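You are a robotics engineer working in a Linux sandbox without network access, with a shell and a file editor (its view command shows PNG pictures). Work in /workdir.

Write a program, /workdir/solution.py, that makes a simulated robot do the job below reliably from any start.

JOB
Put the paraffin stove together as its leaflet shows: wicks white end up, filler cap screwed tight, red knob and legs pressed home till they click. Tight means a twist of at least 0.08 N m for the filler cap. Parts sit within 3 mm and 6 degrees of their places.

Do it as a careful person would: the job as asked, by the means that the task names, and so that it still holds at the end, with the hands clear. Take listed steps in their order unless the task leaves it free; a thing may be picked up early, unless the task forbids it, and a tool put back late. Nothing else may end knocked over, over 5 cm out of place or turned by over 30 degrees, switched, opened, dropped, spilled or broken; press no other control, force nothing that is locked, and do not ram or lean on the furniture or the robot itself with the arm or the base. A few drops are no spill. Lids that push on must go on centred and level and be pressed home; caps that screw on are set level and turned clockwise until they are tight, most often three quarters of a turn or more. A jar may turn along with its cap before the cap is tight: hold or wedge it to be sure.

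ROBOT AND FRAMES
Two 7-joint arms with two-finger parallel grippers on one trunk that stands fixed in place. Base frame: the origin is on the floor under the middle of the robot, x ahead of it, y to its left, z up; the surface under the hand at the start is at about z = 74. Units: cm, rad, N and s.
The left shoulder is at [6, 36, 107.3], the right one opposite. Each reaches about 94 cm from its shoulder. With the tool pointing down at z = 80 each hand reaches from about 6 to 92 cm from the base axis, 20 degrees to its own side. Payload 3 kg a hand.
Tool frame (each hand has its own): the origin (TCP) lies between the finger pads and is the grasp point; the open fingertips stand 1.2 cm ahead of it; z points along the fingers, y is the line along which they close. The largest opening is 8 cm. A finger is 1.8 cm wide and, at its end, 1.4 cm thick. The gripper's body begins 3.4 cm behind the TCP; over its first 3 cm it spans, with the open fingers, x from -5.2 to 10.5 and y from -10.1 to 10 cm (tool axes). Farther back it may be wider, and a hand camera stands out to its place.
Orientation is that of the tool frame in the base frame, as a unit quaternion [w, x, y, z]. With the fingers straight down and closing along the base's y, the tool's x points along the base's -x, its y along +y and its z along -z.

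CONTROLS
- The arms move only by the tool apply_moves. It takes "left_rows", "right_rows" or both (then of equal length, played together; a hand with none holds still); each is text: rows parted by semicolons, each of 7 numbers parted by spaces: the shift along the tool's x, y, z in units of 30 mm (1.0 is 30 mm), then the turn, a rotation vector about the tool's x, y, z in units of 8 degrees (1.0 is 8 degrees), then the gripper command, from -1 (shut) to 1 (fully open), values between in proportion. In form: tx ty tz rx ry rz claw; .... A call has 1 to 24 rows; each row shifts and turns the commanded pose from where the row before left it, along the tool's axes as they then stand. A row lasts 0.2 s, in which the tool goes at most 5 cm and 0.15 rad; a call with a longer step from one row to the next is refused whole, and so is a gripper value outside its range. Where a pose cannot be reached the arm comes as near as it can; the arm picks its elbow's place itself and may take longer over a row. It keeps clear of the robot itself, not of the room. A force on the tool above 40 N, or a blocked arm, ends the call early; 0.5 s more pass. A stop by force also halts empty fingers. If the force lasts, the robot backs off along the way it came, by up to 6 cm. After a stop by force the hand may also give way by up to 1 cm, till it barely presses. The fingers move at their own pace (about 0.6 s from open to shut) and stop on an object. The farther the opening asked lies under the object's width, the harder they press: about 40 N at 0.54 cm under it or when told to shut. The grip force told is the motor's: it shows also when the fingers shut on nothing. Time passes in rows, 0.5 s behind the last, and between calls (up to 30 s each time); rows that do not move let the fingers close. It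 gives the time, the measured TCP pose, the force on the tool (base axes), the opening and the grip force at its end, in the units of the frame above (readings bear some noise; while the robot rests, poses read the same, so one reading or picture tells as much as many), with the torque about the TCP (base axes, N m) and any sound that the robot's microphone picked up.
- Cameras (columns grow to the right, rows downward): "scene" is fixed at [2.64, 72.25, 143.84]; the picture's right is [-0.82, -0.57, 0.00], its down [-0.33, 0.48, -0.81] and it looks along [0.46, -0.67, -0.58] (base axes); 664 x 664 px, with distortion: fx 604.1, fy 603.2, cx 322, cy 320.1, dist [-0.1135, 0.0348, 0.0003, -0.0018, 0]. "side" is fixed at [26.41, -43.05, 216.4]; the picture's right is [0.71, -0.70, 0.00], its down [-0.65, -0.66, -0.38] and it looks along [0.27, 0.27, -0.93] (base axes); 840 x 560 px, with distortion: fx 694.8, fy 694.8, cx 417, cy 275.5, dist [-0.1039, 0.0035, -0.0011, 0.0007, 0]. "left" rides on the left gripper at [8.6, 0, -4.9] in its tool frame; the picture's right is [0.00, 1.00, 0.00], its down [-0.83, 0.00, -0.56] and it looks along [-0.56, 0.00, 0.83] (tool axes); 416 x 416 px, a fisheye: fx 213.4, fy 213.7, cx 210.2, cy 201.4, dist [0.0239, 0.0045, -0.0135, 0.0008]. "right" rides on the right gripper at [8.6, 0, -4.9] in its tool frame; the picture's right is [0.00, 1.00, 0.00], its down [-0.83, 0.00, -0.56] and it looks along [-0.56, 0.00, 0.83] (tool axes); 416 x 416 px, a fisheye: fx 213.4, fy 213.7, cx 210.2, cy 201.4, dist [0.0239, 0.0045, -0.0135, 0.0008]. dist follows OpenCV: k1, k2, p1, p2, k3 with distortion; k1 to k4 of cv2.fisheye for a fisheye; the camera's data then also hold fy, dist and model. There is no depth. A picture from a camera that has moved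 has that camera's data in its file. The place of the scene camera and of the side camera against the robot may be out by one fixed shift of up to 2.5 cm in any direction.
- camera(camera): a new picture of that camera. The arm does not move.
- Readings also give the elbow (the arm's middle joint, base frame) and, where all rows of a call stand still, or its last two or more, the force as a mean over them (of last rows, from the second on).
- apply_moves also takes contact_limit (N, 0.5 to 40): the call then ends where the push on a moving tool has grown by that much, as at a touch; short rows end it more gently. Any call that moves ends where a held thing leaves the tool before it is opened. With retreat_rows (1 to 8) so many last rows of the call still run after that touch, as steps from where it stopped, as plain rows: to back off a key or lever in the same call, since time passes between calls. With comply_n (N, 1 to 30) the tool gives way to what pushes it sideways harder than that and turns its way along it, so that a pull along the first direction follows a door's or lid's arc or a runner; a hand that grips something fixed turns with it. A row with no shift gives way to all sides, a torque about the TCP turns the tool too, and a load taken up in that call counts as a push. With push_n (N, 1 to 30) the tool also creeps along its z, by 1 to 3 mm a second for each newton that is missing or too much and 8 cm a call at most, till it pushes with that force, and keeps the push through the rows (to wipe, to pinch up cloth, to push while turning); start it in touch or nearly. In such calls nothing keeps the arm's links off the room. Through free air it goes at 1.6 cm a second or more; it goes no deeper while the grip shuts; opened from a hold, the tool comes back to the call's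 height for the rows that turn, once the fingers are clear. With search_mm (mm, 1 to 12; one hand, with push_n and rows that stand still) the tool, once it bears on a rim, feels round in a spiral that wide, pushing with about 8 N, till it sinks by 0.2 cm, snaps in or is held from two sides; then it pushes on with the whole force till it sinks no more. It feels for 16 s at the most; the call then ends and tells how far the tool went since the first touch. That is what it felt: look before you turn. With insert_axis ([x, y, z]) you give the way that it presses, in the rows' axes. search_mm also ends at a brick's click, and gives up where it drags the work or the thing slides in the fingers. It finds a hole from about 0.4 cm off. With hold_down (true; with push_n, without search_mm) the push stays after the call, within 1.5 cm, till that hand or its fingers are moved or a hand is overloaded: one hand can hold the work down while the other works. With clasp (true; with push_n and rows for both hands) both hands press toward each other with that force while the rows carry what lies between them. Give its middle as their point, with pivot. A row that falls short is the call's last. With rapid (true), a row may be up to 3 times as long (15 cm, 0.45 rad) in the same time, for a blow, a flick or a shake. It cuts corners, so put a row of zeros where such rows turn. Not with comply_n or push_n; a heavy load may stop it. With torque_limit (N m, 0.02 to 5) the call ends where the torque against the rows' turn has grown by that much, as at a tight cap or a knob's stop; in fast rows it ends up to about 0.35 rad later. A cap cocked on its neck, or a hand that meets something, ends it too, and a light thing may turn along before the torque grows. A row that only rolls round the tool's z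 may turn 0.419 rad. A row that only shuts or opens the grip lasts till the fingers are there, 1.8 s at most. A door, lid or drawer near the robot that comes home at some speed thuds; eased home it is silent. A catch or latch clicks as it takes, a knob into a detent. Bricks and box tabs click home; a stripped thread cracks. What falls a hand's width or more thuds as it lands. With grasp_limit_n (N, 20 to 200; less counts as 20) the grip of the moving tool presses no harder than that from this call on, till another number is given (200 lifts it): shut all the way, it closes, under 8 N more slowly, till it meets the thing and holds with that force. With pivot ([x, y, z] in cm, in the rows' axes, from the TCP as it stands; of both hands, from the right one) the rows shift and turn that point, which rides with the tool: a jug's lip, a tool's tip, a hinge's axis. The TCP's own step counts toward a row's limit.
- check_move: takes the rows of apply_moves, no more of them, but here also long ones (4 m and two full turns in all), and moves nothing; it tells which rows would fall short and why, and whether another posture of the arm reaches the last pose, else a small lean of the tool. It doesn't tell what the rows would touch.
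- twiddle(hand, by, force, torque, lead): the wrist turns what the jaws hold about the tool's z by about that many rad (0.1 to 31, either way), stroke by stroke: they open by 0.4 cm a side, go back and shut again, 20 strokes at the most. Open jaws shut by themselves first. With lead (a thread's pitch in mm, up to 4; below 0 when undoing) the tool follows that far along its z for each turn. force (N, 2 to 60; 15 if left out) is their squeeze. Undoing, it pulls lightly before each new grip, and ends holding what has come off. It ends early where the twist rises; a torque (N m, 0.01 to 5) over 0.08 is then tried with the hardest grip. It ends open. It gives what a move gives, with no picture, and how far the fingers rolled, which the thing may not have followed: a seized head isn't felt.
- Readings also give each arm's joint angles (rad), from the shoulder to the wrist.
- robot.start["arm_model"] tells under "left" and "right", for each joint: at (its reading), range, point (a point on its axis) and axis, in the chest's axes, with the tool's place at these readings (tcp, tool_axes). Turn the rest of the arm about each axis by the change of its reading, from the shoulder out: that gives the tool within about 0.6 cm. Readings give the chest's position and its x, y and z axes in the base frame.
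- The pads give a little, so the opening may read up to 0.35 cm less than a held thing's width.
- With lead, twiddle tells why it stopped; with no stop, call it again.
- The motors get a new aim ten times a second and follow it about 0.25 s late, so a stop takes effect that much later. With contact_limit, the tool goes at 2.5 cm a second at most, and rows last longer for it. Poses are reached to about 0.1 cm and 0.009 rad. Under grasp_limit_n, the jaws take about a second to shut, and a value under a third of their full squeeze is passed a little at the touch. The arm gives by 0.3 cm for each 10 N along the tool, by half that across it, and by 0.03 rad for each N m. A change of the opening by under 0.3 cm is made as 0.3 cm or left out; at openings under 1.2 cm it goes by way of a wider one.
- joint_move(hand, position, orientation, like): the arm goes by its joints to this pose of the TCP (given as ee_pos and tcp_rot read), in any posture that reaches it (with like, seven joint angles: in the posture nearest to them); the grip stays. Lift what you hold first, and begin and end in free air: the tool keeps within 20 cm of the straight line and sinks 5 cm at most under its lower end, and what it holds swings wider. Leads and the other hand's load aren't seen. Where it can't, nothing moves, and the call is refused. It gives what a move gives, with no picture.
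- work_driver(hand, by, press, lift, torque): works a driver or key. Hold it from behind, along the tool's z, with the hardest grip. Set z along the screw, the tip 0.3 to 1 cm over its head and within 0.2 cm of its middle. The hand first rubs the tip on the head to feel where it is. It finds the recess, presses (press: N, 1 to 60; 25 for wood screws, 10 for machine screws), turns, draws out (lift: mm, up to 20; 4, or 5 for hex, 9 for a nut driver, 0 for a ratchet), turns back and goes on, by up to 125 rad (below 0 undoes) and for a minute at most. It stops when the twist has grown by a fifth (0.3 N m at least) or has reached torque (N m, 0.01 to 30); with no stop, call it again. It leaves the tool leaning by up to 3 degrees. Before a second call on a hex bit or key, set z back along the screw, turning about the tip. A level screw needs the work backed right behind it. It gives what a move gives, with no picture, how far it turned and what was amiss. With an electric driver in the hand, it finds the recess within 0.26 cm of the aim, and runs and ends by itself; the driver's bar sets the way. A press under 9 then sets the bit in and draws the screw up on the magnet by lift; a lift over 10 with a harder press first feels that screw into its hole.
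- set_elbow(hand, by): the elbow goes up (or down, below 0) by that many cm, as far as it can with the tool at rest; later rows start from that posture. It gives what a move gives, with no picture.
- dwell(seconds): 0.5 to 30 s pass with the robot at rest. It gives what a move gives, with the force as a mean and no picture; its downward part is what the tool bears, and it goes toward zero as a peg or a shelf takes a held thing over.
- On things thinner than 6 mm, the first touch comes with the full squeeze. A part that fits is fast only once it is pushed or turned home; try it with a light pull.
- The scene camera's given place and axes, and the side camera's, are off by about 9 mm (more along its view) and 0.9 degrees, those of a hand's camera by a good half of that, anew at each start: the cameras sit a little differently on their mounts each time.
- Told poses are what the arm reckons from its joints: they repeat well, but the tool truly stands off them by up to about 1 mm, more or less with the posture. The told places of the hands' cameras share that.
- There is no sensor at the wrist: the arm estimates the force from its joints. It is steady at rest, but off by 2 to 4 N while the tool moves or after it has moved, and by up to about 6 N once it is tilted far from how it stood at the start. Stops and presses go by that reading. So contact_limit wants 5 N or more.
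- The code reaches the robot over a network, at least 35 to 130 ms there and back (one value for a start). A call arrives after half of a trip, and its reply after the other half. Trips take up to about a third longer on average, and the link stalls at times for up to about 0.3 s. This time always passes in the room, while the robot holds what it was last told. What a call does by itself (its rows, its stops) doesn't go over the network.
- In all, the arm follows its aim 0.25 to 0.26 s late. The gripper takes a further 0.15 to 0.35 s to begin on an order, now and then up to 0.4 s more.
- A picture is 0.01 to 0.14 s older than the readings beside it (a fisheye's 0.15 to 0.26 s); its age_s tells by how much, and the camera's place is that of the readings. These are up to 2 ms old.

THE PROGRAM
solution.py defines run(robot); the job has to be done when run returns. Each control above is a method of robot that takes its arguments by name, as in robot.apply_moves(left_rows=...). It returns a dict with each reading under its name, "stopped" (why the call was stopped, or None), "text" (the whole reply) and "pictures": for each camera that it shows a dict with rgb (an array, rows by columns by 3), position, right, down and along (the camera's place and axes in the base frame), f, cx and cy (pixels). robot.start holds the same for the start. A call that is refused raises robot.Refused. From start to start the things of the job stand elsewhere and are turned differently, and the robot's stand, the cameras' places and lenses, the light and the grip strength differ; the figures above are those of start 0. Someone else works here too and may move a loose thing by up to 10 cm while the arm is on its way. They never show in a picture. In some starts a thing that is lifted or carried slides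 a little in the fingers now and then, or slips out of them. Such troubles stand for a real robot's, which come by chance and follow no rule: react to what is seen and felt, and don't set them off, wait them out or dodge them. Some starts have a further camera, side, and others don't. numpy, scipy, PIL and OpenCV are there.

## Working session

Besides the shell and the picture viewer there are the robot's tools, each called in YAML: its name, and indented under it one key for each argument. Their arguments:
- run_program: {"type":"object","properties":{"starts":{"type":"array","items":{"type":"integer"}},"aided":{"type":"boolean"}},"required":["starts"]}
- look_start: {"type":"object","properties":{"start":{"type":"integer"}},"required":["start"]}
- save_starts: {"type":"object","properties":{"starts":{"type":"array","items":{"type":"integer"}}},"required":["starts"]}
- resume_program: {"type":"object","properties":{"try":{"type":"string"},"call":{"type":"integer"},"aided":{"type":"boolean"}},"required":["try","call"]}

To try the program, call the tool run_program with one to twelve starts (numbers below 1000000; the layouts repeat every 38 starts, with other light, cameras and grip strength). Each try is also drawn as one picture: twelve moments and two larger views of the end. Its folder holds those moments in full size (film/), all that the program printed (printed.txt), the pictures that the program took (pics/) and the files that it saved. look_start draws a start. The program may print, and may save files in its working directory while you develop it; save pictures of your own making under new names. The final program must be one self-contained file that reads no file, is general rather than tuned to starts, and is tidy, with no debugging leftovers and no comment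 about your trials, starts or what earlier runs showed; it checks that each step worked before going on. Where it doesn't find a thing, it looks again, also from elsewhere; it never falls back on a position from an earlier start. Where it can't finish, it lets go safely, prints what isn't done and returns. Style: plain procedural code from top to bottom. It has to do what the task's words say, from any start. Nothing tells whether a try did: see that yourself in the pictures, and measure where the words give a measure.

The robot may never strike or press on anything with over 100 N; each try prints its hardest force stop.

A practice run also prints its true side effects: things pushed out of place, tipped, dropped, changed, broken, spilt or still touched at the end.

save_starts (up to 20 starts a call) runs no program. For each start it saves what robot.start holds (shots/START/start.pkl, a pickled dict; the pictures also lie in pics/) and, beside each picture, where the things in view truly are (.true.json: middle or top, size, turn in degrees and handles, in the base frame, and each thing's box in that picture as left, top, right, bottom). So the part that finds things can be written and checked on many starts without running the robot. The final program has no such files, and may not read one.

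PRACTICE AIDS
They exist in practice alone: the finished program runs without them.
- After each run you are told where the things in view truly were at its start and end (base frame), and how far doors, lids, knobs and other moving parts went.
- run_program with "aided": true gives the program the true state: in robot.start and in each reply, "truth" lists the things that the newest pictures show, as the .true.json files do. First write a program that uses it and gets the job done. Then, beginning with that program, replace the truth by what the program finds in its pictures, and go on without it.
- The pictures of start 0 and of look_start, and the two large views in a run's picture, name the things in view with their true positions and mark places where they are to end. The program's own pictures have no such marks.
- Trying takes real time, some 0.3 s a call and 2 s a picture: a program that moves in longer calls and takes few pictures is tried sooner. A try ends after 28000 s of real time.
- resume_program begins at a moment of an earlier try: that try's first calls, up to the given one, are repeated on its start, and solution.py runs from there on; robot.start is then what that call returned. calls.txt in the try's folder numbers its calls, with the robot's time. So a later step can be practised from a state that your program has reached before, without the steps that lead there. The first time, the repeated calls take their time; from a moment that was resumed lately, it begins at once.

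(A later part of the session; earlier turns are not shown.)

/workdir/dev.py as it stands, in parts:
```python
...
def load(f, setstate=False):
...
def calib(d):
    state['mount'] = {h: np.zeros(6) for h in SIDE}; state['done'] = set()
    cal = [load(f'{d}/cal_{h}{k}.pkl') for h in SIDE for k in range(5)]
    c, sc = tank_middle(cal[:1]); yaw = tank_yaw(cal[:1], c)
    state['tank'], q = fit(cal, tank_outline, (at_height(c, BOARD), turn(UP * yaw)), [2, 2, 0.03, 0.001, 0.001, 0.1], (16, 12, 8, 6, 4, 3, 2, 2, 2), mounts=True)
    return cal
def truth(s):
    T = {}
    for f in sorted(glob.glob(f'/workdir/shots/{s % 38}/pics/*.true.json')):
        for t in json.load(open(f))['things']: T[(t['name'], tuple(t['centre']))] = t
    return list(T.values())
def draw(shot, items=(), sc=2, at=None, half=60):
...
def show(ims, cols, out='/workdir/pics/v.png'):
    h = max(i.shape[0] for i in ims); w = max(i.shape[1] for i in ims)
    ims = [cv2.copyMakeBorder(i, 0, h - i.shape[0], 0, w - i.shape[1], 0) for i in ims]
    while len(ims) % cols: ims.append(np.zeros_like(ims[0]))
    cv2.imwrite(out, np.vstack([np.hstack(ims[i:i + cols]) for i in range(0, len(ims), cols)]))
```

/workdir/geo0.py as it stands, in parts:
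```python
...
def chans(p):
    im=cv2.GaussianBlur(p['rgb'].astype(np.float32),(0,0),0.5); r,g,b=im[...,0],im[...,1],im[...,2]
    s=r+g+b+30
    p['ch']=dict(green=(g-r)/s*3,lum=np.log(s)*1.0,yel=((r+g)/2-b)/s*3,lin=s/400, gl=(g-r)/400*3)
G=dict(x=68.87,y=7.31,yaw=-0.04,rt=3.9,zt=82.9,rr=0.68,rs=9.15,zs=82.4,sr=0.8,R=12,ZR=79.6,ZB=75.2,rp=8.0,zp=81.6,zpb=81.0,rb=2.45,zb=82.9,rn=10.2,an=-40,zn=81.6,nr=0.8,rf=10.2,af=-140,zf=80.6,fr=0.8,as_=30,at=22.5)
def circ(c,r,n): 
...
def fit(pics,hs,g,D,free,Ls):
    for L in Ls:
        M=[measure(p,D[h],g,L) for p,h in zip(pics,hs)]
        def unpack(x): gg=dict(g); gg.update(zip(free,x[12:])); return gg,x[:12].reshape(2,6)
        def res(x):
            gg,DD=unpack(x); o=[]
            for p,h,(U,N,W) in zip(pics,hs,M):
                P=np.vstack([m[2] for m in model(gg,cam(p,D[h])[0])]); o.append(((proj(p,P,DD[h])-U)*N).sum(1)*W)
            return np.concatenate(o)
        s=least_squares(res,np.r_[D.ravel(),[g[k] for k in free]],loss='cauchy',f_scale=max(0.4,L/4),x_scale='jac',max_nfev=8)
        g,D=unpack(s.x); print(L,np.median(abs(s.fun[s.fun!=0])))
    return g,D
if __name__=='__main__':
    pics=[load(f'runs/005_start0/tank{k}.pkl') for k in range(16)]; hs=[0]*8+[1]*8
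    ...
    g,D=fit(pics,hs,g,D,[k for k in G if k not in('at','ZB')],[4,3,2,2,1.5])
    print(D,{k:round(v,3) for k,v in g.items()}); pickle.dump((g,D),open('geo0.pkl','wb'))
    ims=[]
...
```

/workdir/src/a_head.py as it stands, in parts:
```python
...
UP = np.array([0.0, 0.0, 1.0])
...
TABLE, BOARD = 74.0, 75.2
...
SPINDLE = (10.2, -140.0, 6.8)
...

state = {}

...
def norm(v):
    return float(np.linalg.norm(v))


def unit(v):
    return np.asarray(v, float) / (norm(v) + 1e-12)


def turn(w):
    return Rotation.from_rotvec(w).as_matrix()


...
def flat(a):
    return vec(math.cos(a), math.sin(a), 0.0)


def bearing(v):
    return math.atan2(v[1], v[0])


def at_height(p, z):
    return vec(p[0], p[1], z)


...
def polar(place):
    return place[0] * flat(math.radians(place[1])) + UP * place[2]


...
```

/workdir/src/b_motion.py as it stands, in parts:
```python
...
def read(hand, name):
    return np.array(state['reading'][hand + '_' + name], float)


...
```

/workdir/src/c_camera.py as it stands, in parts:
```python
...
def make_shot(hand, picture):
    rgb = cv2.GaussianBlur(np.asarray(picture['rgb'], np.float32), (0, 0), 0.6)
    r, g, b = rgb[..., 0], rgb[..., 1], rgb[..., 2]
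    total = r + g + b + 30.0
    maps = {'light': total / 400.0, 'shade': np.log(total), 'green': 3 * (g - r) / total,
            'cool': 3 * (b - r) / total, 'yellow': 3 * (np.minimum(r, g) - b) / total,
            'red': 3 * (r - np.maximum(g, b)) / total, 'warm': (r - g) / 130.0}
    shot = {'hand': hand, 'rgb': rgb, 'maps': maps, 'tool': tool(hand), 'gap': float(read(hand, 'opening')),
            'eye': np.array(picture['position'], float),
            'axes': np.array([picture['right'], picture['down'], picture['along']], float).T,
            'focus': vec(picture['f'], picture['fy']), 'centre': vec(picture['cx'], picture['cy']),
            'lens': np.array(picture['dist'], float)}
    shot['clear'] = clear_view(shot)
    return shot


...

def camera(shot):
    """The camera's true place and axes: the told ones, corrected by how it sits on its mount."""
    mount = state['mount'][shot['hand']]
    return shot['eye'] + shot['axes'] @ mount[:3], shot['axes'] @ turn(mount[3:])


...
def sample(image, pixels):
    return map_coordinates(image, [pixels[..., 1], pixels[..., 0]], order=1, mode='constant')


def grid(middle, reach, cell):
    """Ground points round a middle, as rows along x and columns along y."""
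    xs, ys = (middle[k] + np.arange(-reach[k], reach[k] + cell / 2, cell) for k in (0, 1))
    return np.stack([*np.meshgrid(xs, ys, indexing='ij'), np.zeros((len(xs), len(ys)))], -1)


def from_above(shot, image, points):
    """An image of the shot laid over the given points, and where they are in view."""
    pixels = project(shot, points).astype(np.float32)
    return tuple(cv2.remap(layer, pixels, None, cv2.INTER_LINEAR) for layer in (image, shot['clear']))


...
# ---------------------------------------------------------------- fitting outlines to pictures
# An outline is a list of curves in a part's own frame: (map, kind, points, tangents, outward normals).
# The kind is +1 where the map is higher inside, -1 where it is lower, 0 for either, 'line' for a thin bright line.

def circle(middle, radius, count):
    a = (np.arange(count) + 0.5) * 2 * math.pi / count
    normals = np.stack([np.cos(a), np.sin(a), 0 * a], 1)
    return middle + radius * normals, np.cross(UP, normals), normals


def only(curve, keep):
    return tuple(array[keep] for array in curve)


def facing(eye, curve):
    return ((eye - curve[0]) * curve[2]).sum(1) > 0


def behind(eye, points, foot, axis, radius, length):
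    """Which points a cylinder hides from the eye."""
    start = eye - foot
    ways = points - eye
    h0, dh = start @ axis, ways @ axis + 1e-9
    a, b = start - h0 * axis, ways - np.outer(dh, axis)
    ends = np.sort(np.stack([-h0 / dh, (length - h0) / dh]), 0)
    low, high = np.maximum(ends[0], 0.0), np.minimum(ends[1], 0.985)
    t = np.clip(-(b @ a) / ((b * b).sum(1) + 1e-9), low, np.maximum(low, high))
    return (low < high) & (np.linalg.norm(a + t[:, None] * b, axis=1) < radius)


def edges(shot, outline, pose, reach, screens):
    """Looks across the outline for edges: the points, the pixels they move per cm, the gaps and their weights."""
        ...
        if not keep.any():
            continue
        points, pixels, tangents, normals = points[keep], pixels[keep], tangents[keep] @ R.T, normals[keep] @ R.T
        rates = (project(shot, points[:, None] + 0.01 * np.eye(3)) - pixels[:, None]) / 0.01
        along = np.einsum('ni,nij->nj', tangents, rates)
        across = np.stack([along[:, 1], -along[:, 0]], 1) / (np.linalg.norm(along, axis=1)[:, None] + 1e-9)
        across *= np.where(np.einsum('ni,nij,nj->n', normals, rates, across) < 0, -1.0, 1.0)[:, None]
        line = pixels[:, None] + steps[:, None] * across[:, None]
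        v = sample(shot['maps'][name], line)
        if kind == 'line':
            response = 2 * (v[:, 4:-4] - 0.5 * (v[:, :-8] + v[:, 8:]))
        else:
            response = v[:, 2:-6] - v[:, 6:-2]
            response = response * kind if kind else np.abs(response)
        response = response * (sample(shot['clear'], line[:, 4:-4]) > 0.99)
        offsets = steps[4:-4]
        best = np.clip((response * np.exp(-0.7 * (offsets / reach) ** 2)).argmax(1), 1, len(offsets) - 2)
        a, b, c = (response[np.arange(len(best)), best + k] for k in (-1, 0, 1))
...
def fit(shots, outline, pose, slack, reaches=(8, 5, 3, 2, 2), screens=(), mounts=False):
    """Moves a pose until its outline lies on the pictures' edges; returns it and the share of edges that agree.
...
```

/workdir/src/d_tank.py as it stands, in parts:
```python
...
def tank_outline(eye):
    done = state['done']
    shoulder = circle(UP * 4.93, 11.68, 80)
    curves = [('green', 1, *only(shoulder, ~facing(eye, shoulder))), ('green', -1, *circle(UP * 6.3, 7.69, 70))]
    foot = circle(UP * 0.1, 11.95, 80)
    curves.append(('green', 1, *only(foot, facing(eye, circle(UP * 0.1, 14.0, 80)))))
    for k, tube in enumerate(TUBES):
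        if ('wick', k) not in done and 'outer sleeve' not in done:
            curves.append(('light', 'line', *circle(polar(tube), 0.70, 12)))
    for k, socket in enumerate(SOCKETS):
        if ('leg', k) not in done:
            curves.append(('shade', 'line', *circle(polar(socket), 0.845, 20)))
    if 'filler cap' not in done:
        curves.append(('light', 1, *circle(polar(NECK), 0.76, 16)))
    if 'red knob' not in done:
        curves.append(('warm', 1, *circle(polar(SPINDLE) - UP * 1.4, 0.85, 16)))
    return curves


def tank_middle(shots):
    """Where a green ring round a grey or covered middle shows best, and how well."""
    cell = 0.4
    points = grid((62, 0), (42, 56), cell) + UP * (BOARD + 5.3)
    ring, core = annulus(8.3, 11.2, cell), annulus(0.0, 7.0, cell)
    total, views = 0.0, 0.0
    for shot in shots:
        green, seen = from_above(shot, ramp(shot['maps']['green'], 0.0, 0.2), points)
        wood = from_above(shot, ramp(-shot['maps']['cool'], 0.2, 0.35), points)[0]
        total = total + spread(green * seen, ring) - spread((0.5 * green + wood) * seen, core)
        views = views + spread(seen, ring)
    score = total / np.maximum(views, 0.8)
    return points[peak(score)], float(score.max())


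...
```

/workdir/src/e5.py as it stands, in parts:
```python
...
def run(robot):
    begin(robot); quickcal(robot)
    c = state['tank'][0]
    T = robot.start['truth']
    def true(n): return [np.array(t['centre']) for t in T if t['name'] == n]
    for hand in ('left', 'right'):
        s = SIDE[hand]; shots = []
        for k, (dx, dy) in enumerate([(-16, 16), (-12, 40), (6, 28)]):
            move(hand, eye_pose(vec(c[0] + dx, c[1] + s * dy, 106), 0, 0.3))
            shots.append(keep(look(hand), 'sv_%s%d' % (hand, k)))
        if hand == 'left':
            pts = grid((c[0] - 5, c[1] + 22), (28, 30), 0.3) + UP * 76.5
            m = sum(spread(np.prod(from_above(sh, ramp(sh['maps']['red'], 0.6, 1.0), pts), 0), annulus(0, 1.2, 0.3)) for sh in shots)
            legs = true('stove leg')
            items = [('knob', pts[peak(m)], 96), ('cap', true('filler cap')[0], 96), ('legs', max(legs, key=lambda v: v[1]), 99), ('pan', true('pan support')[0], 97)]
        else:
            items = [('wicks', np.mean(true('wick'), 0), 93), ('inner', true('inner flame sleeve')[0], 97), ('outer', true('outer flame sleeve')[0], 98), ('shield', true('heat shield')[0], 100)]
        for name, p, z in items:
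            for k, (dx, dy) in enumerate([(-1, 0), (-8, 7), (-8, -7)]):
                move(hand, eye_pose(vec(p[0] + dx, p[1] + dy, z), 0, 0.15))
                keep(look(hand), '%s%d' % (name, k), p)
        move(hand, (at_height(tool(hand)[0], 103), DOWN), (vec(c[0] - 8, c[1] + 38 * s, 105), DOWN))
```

```bash
cd /workdir
awk '{t=$2-p; p=$2; if (t<0.65 && $4=="apply_moves") print}' runs/008_start9/calls.txt | head -5; python3 -c "
from dev import *
for n in ['sv_left0','sv_left1','sv_left2','knob0','cap0','legs0','pan0','pan1','pan2','sv_right0','sv_right1','sv_right2','wicks0','inner0','outer0','outer1','outer2','shield0','shield1','shield2']:
    s=load(f'runs/008_start9/{n}.pkl'); print(n,s['tool'][0],s['tool'][1][:,2].round(2),end='; ')
"
```

```text
sv_left0 [58.57 27.68 99.05] [-0.36  0.06 -0.93]; sv_left1 [62.13 52.46 98.8 ] [-0.3   0.   -0.95]; sv_left2 [78.55 41.43 98.97] [-0.29 -0.   -0.96]; knob0 [73.23 34.81 89.85] [-0.15 -0.   -0.99]; cap0 [64.83 29.43 89.96] [-0.14  0.   -0.99]; legs0 [67.01 46.38 92.86] [-0.15  0.   -0.99]; pan0 [83.02 40.41 91.47] [-0.15 -0.   -0.99]; pan1 [83.04 40.78 91.5 ] [-0.15 -0.   -0.99]; pan2 [83.08 40.18 91.43] [-0.15 -0.   -0.99]; sv_right0 [58.23 -3.57 98.76] [-0.3   0.   -0.96]; sv_right1 [ 62.23 -27.6   98.85] [-0.29  0.   -0.96]; sv_right2 [ 76.77 -17.83  98.72] [-0.29 -0.   -0.96]; wicks0 [ 67.02 -10.79  86.95] [-0.15  0.   -0.99]; inner0 [ 71.2  -37.16  90.79] [-0.15 -0.   -0.99]; outer0 [ 80.82 -16.58  91.6 ] [-0.15  0.   -0.99]; outer1 [ 80.59 -15.53  91.55] [-0.15  0.   -0.99]; outer2 [ 80.1  -13.61  92.01] [-0.15 -0.   -0.99]; shield0 [ 80.09 -13.55  91.92] [-0.15 -0.   -0.99]; shield1 [ 80.09 -13.78  91.95] [-0.15 -0.   -0.99]; shield2 [ 82.38 -29.85  93.9 ] [-0.15  0.   -0.99]; 
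```

View /workdir/runs/008_start9/film.png

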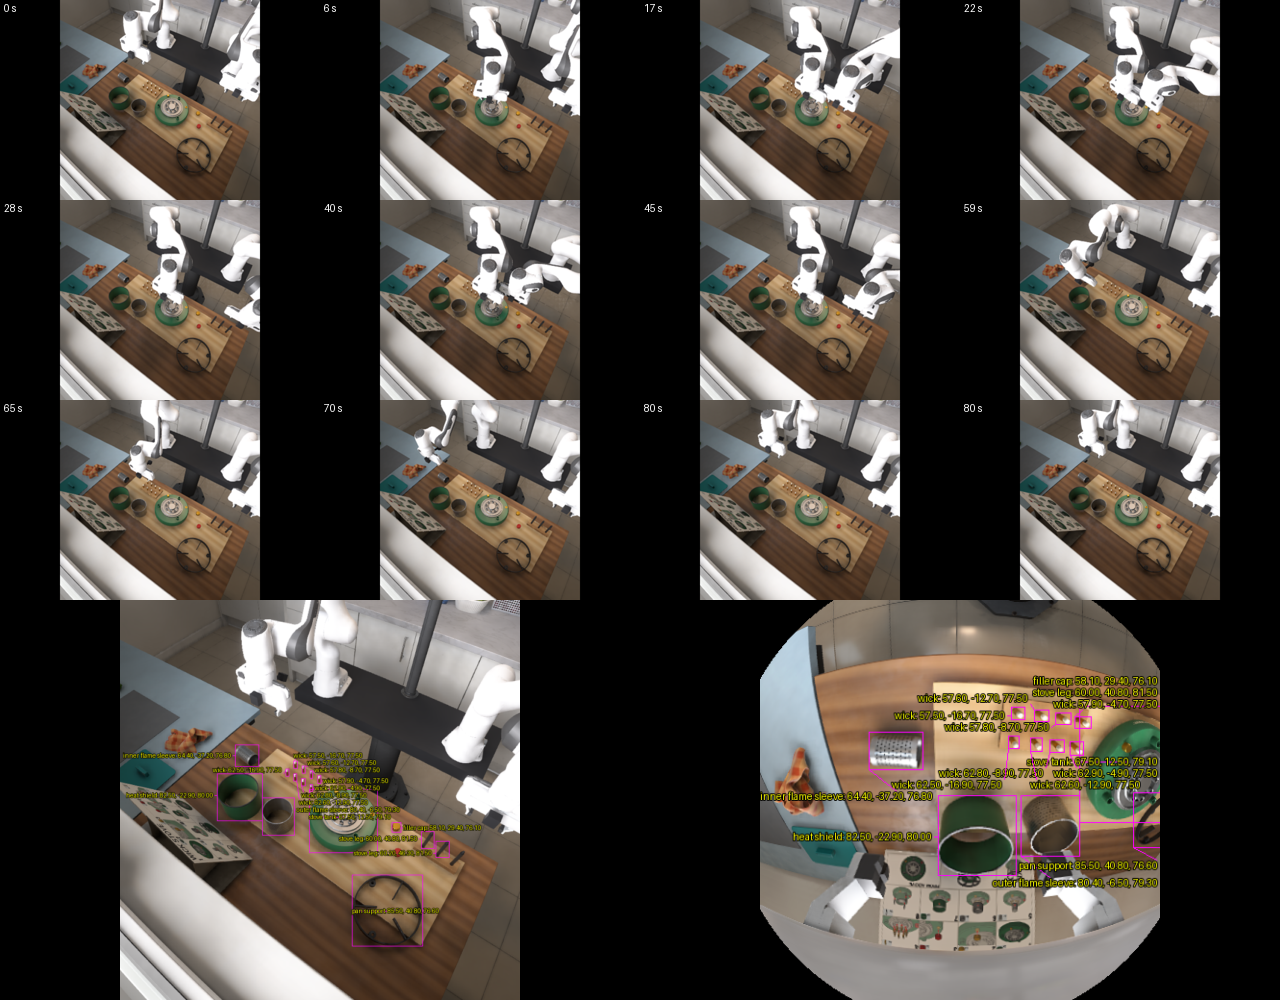

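```bash
cd /workdir
python3 -c "
from dev import *
ims=[]
for n,ss in (('knob',(4,5,8,13,14,18,23,28)),('cap',(0,4,13,14,18,20,23,28))):
  for k in range(3):
    for s in ss:
        sh=load(f'runs/008_start{s}/{n}{k}.pkl',True); sh['name']=f'{s} {k}'; ims.append(draw(sh,sc=3,at=sh['extra'],half=32))
show(ims,8)"
```

```text
(no output)
```

View /workdir/pics/v.png

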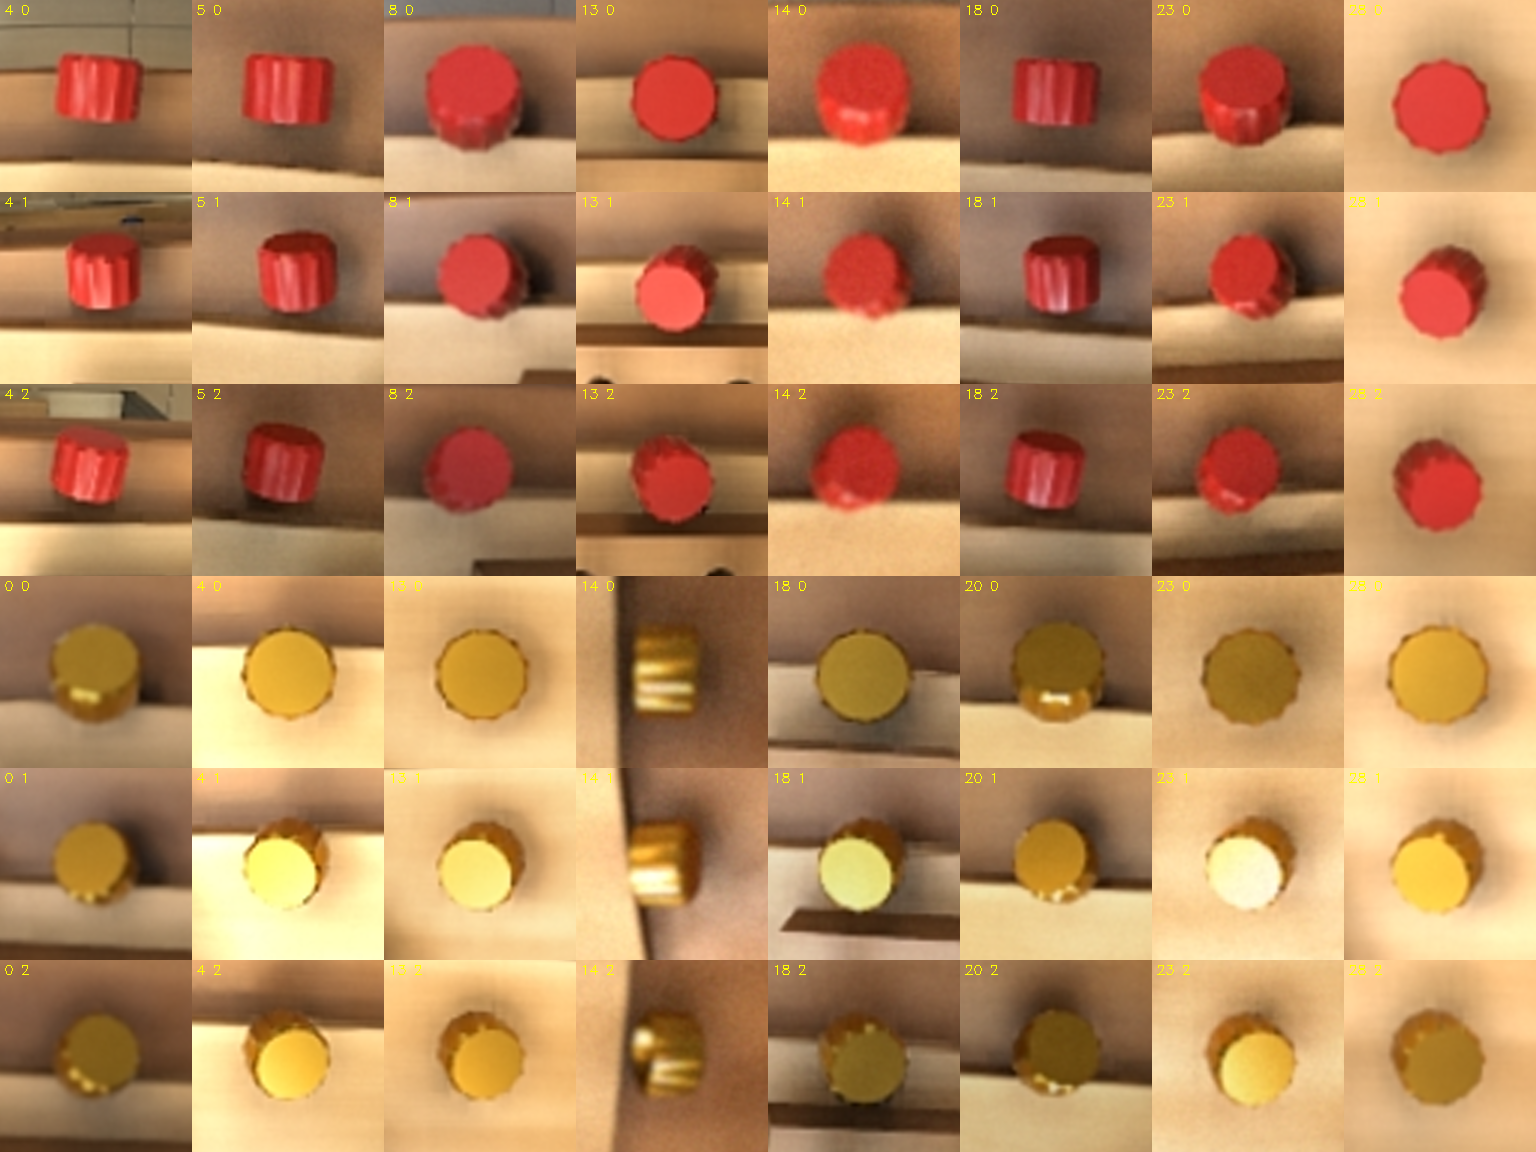

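```bash
cd /workdir; python3 -c "
from dev import *
ims=[]
for n,k,ss,hf in (('inner',1,(0,4,13,23,9),65),('outer',1,(0,8,13,20,28),90),('wicks',1,(0,4,13,16,20),105),('legs',1,(0,4,13,16,20),105)):
    for s in ss:
        sh=load(f'runs/008_start{s}/{n}{k}.pkl',True); sh['name']=f'{s} {k}'; ims.append(draw(sh,sc=160/hf,at=sh['extra']+[0,0,1],half=hf))
show(ims,5)"
```

```text
(no output)
```

View /workdir/pics/v.png

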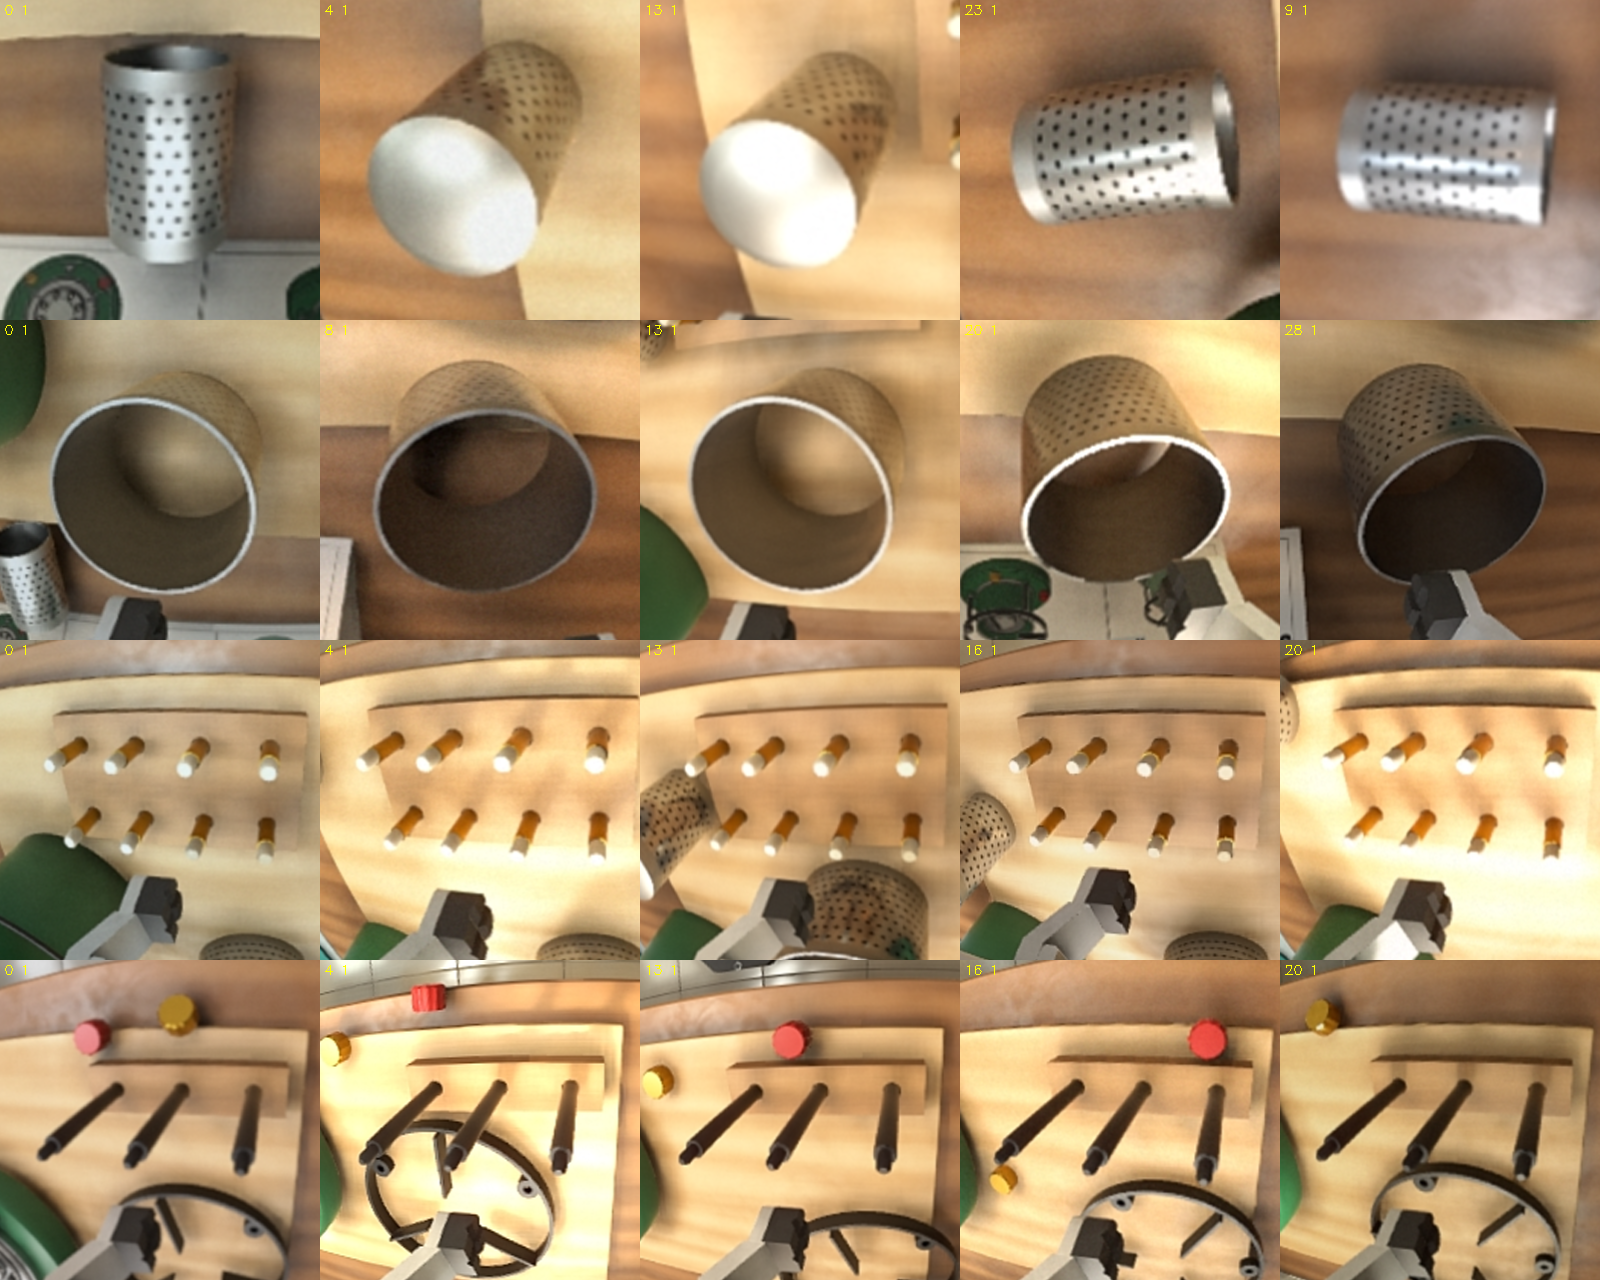

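```bash
cd /workdir; python3 - <<'E'
import re
s=open('src/c_camera.py').read()
s=s.replace("""'red': 3 * (r - np.maximum(g, b)) / total, 'warm': (r - g) / 130.0}""","""'red': 3 * (r - 2 * g + b) / total, 'warm': (r - g) / 130.0, 'blue': np.log(b + 15.0),
            'gold': 3 * (2 * np.minimum(r, g) - r - b) / total}""")
s=s.replace('''def behind(eye''','''def cylinder(eye, radius, low, high, count, ends=(True, True), sides=8):
    """The silhouette of a cylinder round the z axis."""
    pieces = []
    for z, sign, wanted in ((low, -1, ends[0]), (high, 1, ends[1])):
        points, tangents, normals = rim = circle(UP * z, radius, count)
        keep = (facing(eye, rim) != ((eye[2] - z) * sign > 0)) & wanted
        pieces.append((points[keep], tangents[keep], normals[keep] + sign * UP))
    distance = math.hypot(eye[0], eye[1])
    for side in (-1, 1) if distance > 1.1 * radius else ():
        normal = flat(bearing(eye) + side * math.acos(radius / distance))
        heights = low + (high - low) * (np.arange(sides) + 0.5) / sides
        pieces.append((radius * normal + np.outer(heights, UP), np.tile(UP, (sides, 1)), np.tile(normal, (sides, 1))))
    return tuple(np.concatenate(column) for column in zip(*pieces))


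def behind(eye''')
open('src/c_camera.py','w').write(s)
E
cat > dims.py <<'E'
from dev import *
from scipy.optimize import minimize
def dims(name, make, x0, sets, slack):
    x=np.array(x0,float)
    for it in range(4):
        data=[]
        for mount,shots,pose in sets:
            state['mount']=mount
            pose,q=fit(shots,make(x),pose,slack,(6,4,3,2,2)); data.append((mount,shots,pose,q))
        def cost(y):
            t=0;n=0
            for mount,shots,pose,q in data:
                state['mount']=mount
                pose,_=fit(shots,make(y),pose,slack,(2,))
                for s in shots:
                    P,J,g,w=edges(s,make(y),pose,2,()); t+=(w*np.exp(-g*g/0.8)).sum(); n+=len(g)
            return -t/n
        r=minimize(cost,x,method='Nelder-Mead',options=dict(initial_simplex=np.vstack([x,x+0.08*np.eye(len(x))]),maxfev=25*len(x),xatol=0.005)); x=r.x
        if it==1: break
    print(name,x,round(r.fun,2),[round(d[3],2) for d in data],[d[2][0].round(2).tolist() for d in data][:3])
def S(s,n,p,R=np.eye(3)):
    shots=[load(f'runs/008_start{s}/{n}{k}.pkl',True) for k in range(3)]
    return dict(state['mount']),shots,(at_height(shots[0]['extra'] if p is None else p,BOARD),R)
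def T(s,n): return [np.array(t['centre']) for t in truth(s) if t['name']==n]
flatS=[1,1,0.01,0.001,0.001,1e-4]
if __name__=='__main__':
    dims('knob',lambda x:lambda e:[('red',1,*cylinder(e,x[0],0,x[1],36,sides=3))],[1.45,2.0],[S(s,'knob',None) for s in (13,28,16)],flatS)
    dims('cap',lambda x:lambda e:[('gold',1,*cylinder(e,x[0],0,x[1],36,sides=3))],[1.45,1.8],[S(s,'cap',None) for s in (13,28,23,4)],flatS)
    dims('wick',lambda x:lambda e:[('yellow',1,*cylinder(e,x[0],1.6,3.5,12,(False,False),5)),('cool',1,*cylinder(e,x[1],3.9,x[2],16,(False,True),2))],[.5,.42,4.7],[S(s,'wicks',T(s,'wick')[k]) for s in (13,28,16) for k in (1,5)],flatS)
    dims('leg',lambda x:lambda e:[('shade',-1,*cylinder(e,x[0],2.5,x[1],16,(False,False),16)),('shade',-1,*cylinder(e,x[2],11.9,x[3],12,(False,True),2)),('shade',-1,*only(circle(UP*x[1],x[0],16),abs(circle(UP,1,16)[2]@unit(e*[1,1,0])+0.45)<0.35))],[.6,11.4,.33,12.6],[S(s,'legs',T(s,'stove leg')[k]) for s in (13,28,16) for k in (0,1)],flatS)
    dims('inner',lambda x:lambda e:[('cool',1,*circle(UP*x[1],x[0],40))],[2.8,8.6],[S(s,'inner',None) for s in (13,28,4)],flatS)
    dims('outer',lambda x:lambda e:[('blue','line',*circle(UP*x[1],x[0],60))],[5.15,8.2],[S(s,'outer',None) for s in (0,13,4)],flatS)
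    dims('shield',lambda x:lambda e:[('cool','line',*circle(UP*x[1],x[0],60)),('green',1,*cylinder(e,x[2],0,9,60,(True,False)))],[7.3,9.5,7.4],[S(s,'shield',None) for s in (0,5,8,18)],flatS)
E
python3 dims.py; python3 -c "
from dev import *
ims=[]
for s,k in ((0,0),(28,0),(28,1),(13,2)):
    sh=load(f'runs/008_start{s}/pan{k}.pkl',True); c=sh['extra']
    pts=grid(c,(12,12),0.04)+UP*77.2; im=from_above(sh,sh['raw'],pts)[0][:,:,::-1]; im=(255*(im/255.)**0.6).astype(np.uint8)
    for i in range(0,601,25): im[i,::5]=(0,0,255); im[::5,i]=(0,0,255)
    ims.append(im)
show(ims[1:3],2)"
```

```text
knob [1.311 1.818] -0.62 [0.67, 0.75, 0.67] [[32.74, 41.73, 75.2], [65.07, 21.5, 75.2], [40.54, 35.59, 75.2]]
cap [1.355 1.627] -0.57 [0.7, 0.69, 0.58, 0.6] [[35.62, 27.0, 75.2], [54.73, 20.11, 75.2], [70.8, 16.95, 75.2]]
wick [0.431 0.403 4.678] -0.64 [0.69, 0.74, 0.71, 0.78, 0.74, 0.72] [[35.77, -11.04, 75.2], [40.74, -11.08, 75.2], [51.05, -19.53, 75.2]]
leg [ 0.529 11.238  0.345 12.263] -0.78 [0.72, 0.89, 0.85, 0.78, 0.75, 0.91] [[36.57, 43.95, 75.2], [36.58, 38.45, 75.2], [52.1, 35.44, 75.2]]
inner [2.821 8.099] -0.81 [0.87, 0.98, 0.78] [[40.54, -25.06, 75.2], [54.59, -36.57, 75.2], [50.77, -45.25, 75.2]]
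outer [5.127 8.164] -0.84 [0.84, 0.98, 0.99] [[68.54, -16.51, 75.2], [50.29, -11.41, 75.2], [72.3, -22.46, 75.2]]
shield [7.21  9.366 7.228] -0.63 [0.7, 0.61, 0.64, 0.58] [[60.55, -33.1, 75.2], [64.4, -42.14, 75.21], [63.18, -37.03, 75.2]]
```

View /workdir/pics/v.png

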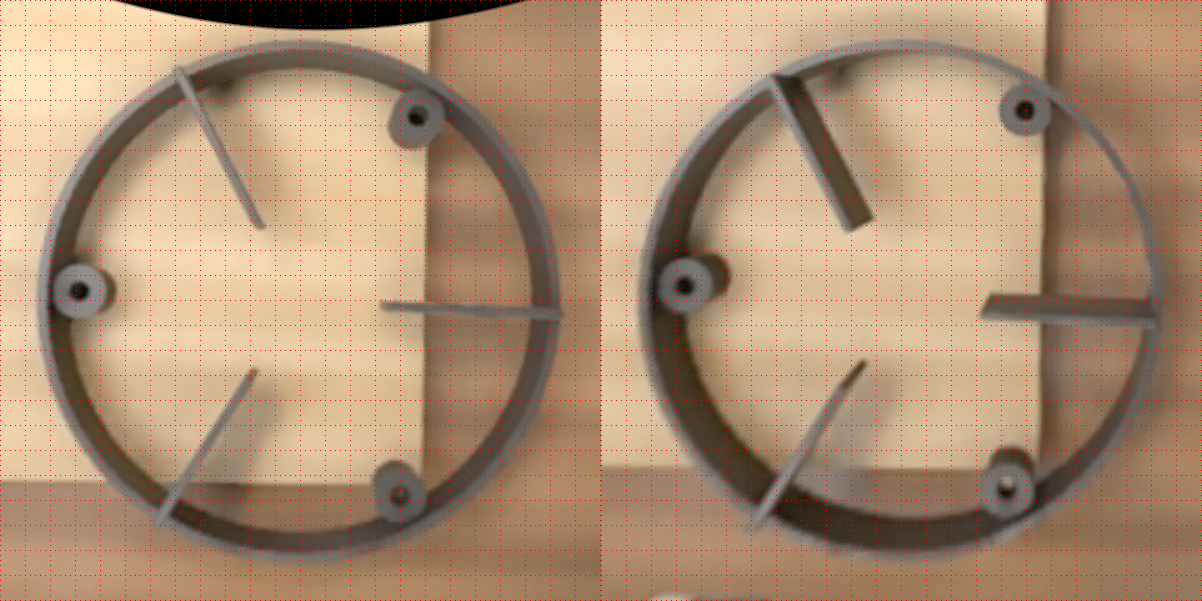

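```bash
cd /workdir
python3 - <<'E'
s=open('src/c_camera.py').read()
a=s.index("    r, g, b = rgb[..., 0]"); b=s.index("    shot = {'hand'")
s=s[:a]+s[b:]
s=s.replace("'rgb': rgb, 'maps': maps, 'tool'","'rgb': rgb, 'tool'")
s=s.replace('''def camera(shot):''','''def tint(shot, name):
    """How much of a colour each pixel has, whatever its brightness."""
    return (shot['rgb'] @ TINTS[name] / (shot['rgb'].sum(2) + 30.0)).astype(np.float32)


def camera(shot):''')
s=s.replace('''    return map_coordinates(image, [pixels[..., 1], pixels[..., 0]], order=1, mode='constant')''','''    if image.ndim == 3:
        return np.stack([sample(image[..., k], pixels) for k in range(3)], -1)
    return map_coordinates(image, [pixels[..., 1], pixels[..., 0]], order=1, mode='constant')''')
s=s.replace('''        v = sample(shot['maps'][name], line)
''','''        colours = sample(shot['rgb'], line)
        v = colours @ TINTS[name] / (colours.sum(2).mean(1, keepdims=True) + 60.0)
''')
s=s.replace("(map, kind, points","(tint, kind, points").replace("where the map is higher","where the tint is higher")
open('src/c_camera.py','w').write(s)
s=open('src/a_head.py').read()
s=s.replace('''state = {}''','''# Weights of red, green and blue. Wood comes to about zero in 'red' and 'brass'; grey and white are below zero in 'brass'.
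TINTS = {'light': np.array([1.0, 1.0, 1.0]), 'green': np.array([-3.0, 3.0, 0.0]), 'red': np.array([3.0, -6.0, 3.0]),
         'brass': np.array([0.0, 3.0, -4.2]), 'blue': np.array([0.0, 0.0, 3.0]), 'warm': np.array([3.0, 0.0, -3.0])}

state = {}''')
open('src/a_head.py','w').write(s)
s=open('src/d_tank.py').read()
s=s.replace("('shade', 'line'","('light', 'line'").replace("('warm', 1, *circle(polar(SPINDLE)","('green', -1, *circle(polar(SPINDLE)")
s=s.replace("shot['maps']['green']","tint(shot, 'green')").replace("-shot['maps']['cool']","tint(shot, 'warm')")
open('src/d_tank.py','w').write(s)
s=open('dims.py').read()
s=s.replace("'gold',1","'brass',1").replace("'yellow',1","'brass',1").replace("'cool',1","'brass',-1").replace("'shade'","'light'").replace("'cool','line'","'blue','line'")
s+='''
    def pan(x):
        def o(e):
            c=[('light',-1,*cylinder(e,x[0],0,x[1],90))]
            for z in (0,x[1]):
                P,Tn,N=rim=circle(UP*z,x[2],90); c.append(('light',-1,*only((P,Tn,-N),facing(e,rim)==(z>0))))
            for k in range(3):
                b=9.2*flat(k*2*math.pi/3); c.append(('light',-1,*circle(b+UP*x[3],x[4],12)))
                P,Tn,N=cylinder(e-b,x[5],0,x[3],20,sides=2); c.append(('light',-1,*only((P+b,Tn,N),np.linalg.norm((P+b)[:,:2],axis=1)<9.3)))
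                d=flat((k+0.5)*2*math.pi/3); n=np.cross(UP,d)
                for sd in (-1,1):
                    z=x[6] if sd*(e@n)>x[8] else x[7]
                    c.append(('light',-1,np.outer(np.linspace(3.8,8.5,10),d)+sd*x[8]*n+UP*z,np.tile(d,(10,1)),np.tile(sd*n,(10,1))))
            return c
        return o
    def PS(s):
        t=[t for t in truth(s) if t['name']=='pan support'][0]; m,sh,(p,R)=S(s,'pan',None)
        return m,sh,max(((p,turn(UP*math.radians(t['yaw']+a))) for a in (0,30,60,90)),key=lambda ps:fit(sh,pan([10.6,1.6,10.25,1.2,.42,1.1,1.2,2.8,.18]),ps,[1,1,.01,.001,.001,.05],(3,2))[1])
    dims('pan',pan,[10.6,1.6,10.25,1.2,.42,1.1,1.2,2.8,.18],[PS(s) for s in (0,28,5)],[1,1,.01,.001,.001,.05])
'''
open('dims.py','w').write(s)
s=open('geo0.py').read()
s=s.replace("green=(g-r)/s*3,lum=np.log(s)*1.0","green=(g-r)/450*3,lum=s/250").replace("rb=2.45","rb=2.3").replace("ZR=79.6","ZR=80.1").replace("R=12,","R=11.7,").replace("rp=8.0","rp=7.7").replace("zpb=81.0","zpb=81.4").replace("print(L,np.median(abs(s.fun[s.fun!=0])))","").replace("round(v,3)","round(float(v),2)")
open('geo0.py','w').write(s)
E
python3 geo0.py; python3 dims.py
```

```text
[[ 0.063  0.486 -0.811 -0.003  0.004  0.004]
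 [-0.584  0.172 -0.847 -0.006 -0.003  0.001]] {'x': 68.92, 'y': 7.32, 'yaw': -0.04, 'rt': 3.91, 'zt': 82.98, 'rr': 0.7, 'rs': 9.22, 'zs': 82.36, 'sr': 0.86, 'R': 11.66, 'ZR': 80.18, 'ZB': 75.2, 'rp': 7.65, 'zp': 81.54, 'zpb': 81.55, 'rb': 2.23, 'zb': 82.69, 'rn': 10.18, 'an': -40.09, 'zn': 81.56, 'nr': 0.76, 'rf': 10.21, 'af': -140.06, 'zf': 80.61, 'fr': 0.85, 'as_': 30.0, 'at': 22.5}
knob [1.297 1.842] -0.83 [0.94, 0.97, 0.95] [[32.65, 41.69, 75.2], [65.06, 21.47, 75.2], [40.44, 35.58, 75.2]]
cap [1.425 1.573] -0.77 [0.94, 0.95, 0.8, 0.9] [[35.62, 27.01, 75.2], [54.75, 20.11, 75.2], [70.81, 16.96, 75.2]]
wick [0.48  0.369 4.711] -0.65 [0.65, 0.69, 0.72, 0.82, 0.76, 0.7] [[35.78, -11.06, 75.2], [40.74, -11.09, 75.2], [51.06, -19.53, 75.2]]
leg [ 0.567 11.229  0.351 12.32 ] -0.8 [0.78, 0.94, 0.86, 0.88, 0.81, 0.94] [[36.58, 43.95, 75.2], [36.57, 38.45, 75.2], [52.09, 35.44, 75.2]]
inner [2.8   8.139] -0.73 [0.81, 0.92, 0.71] [[40.54, -25.07, 75.2], [54.57, -36.56, 75.2], [50.76, -45.25, 75.2]]
outer [5.143 8.186] -0.85 [0.81, 0.99, 1.0] [[68.54, -16.51, 75.2], [50.3, -11.42, 75.2], [72.3, -22.46, 75.19]]
shield [7.317 9.495 7.342] -0.41 [0.45, 0.44, 0.5, 0.48] [[60.38, -33.01, 75.2], [64.34, -41.94, 75.2], [63.12, -36.82, 75.2]]
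pan [10.643  1.721 10.222  1.173  0.422  1.098  0.86   2.695  0.187] -0.69 [0.73, 0.79, 0.81] [[69.59, 34.35, 75.2], [72.48, 39.1, 75.19], [75.97, 30.68, 75.19]]
```

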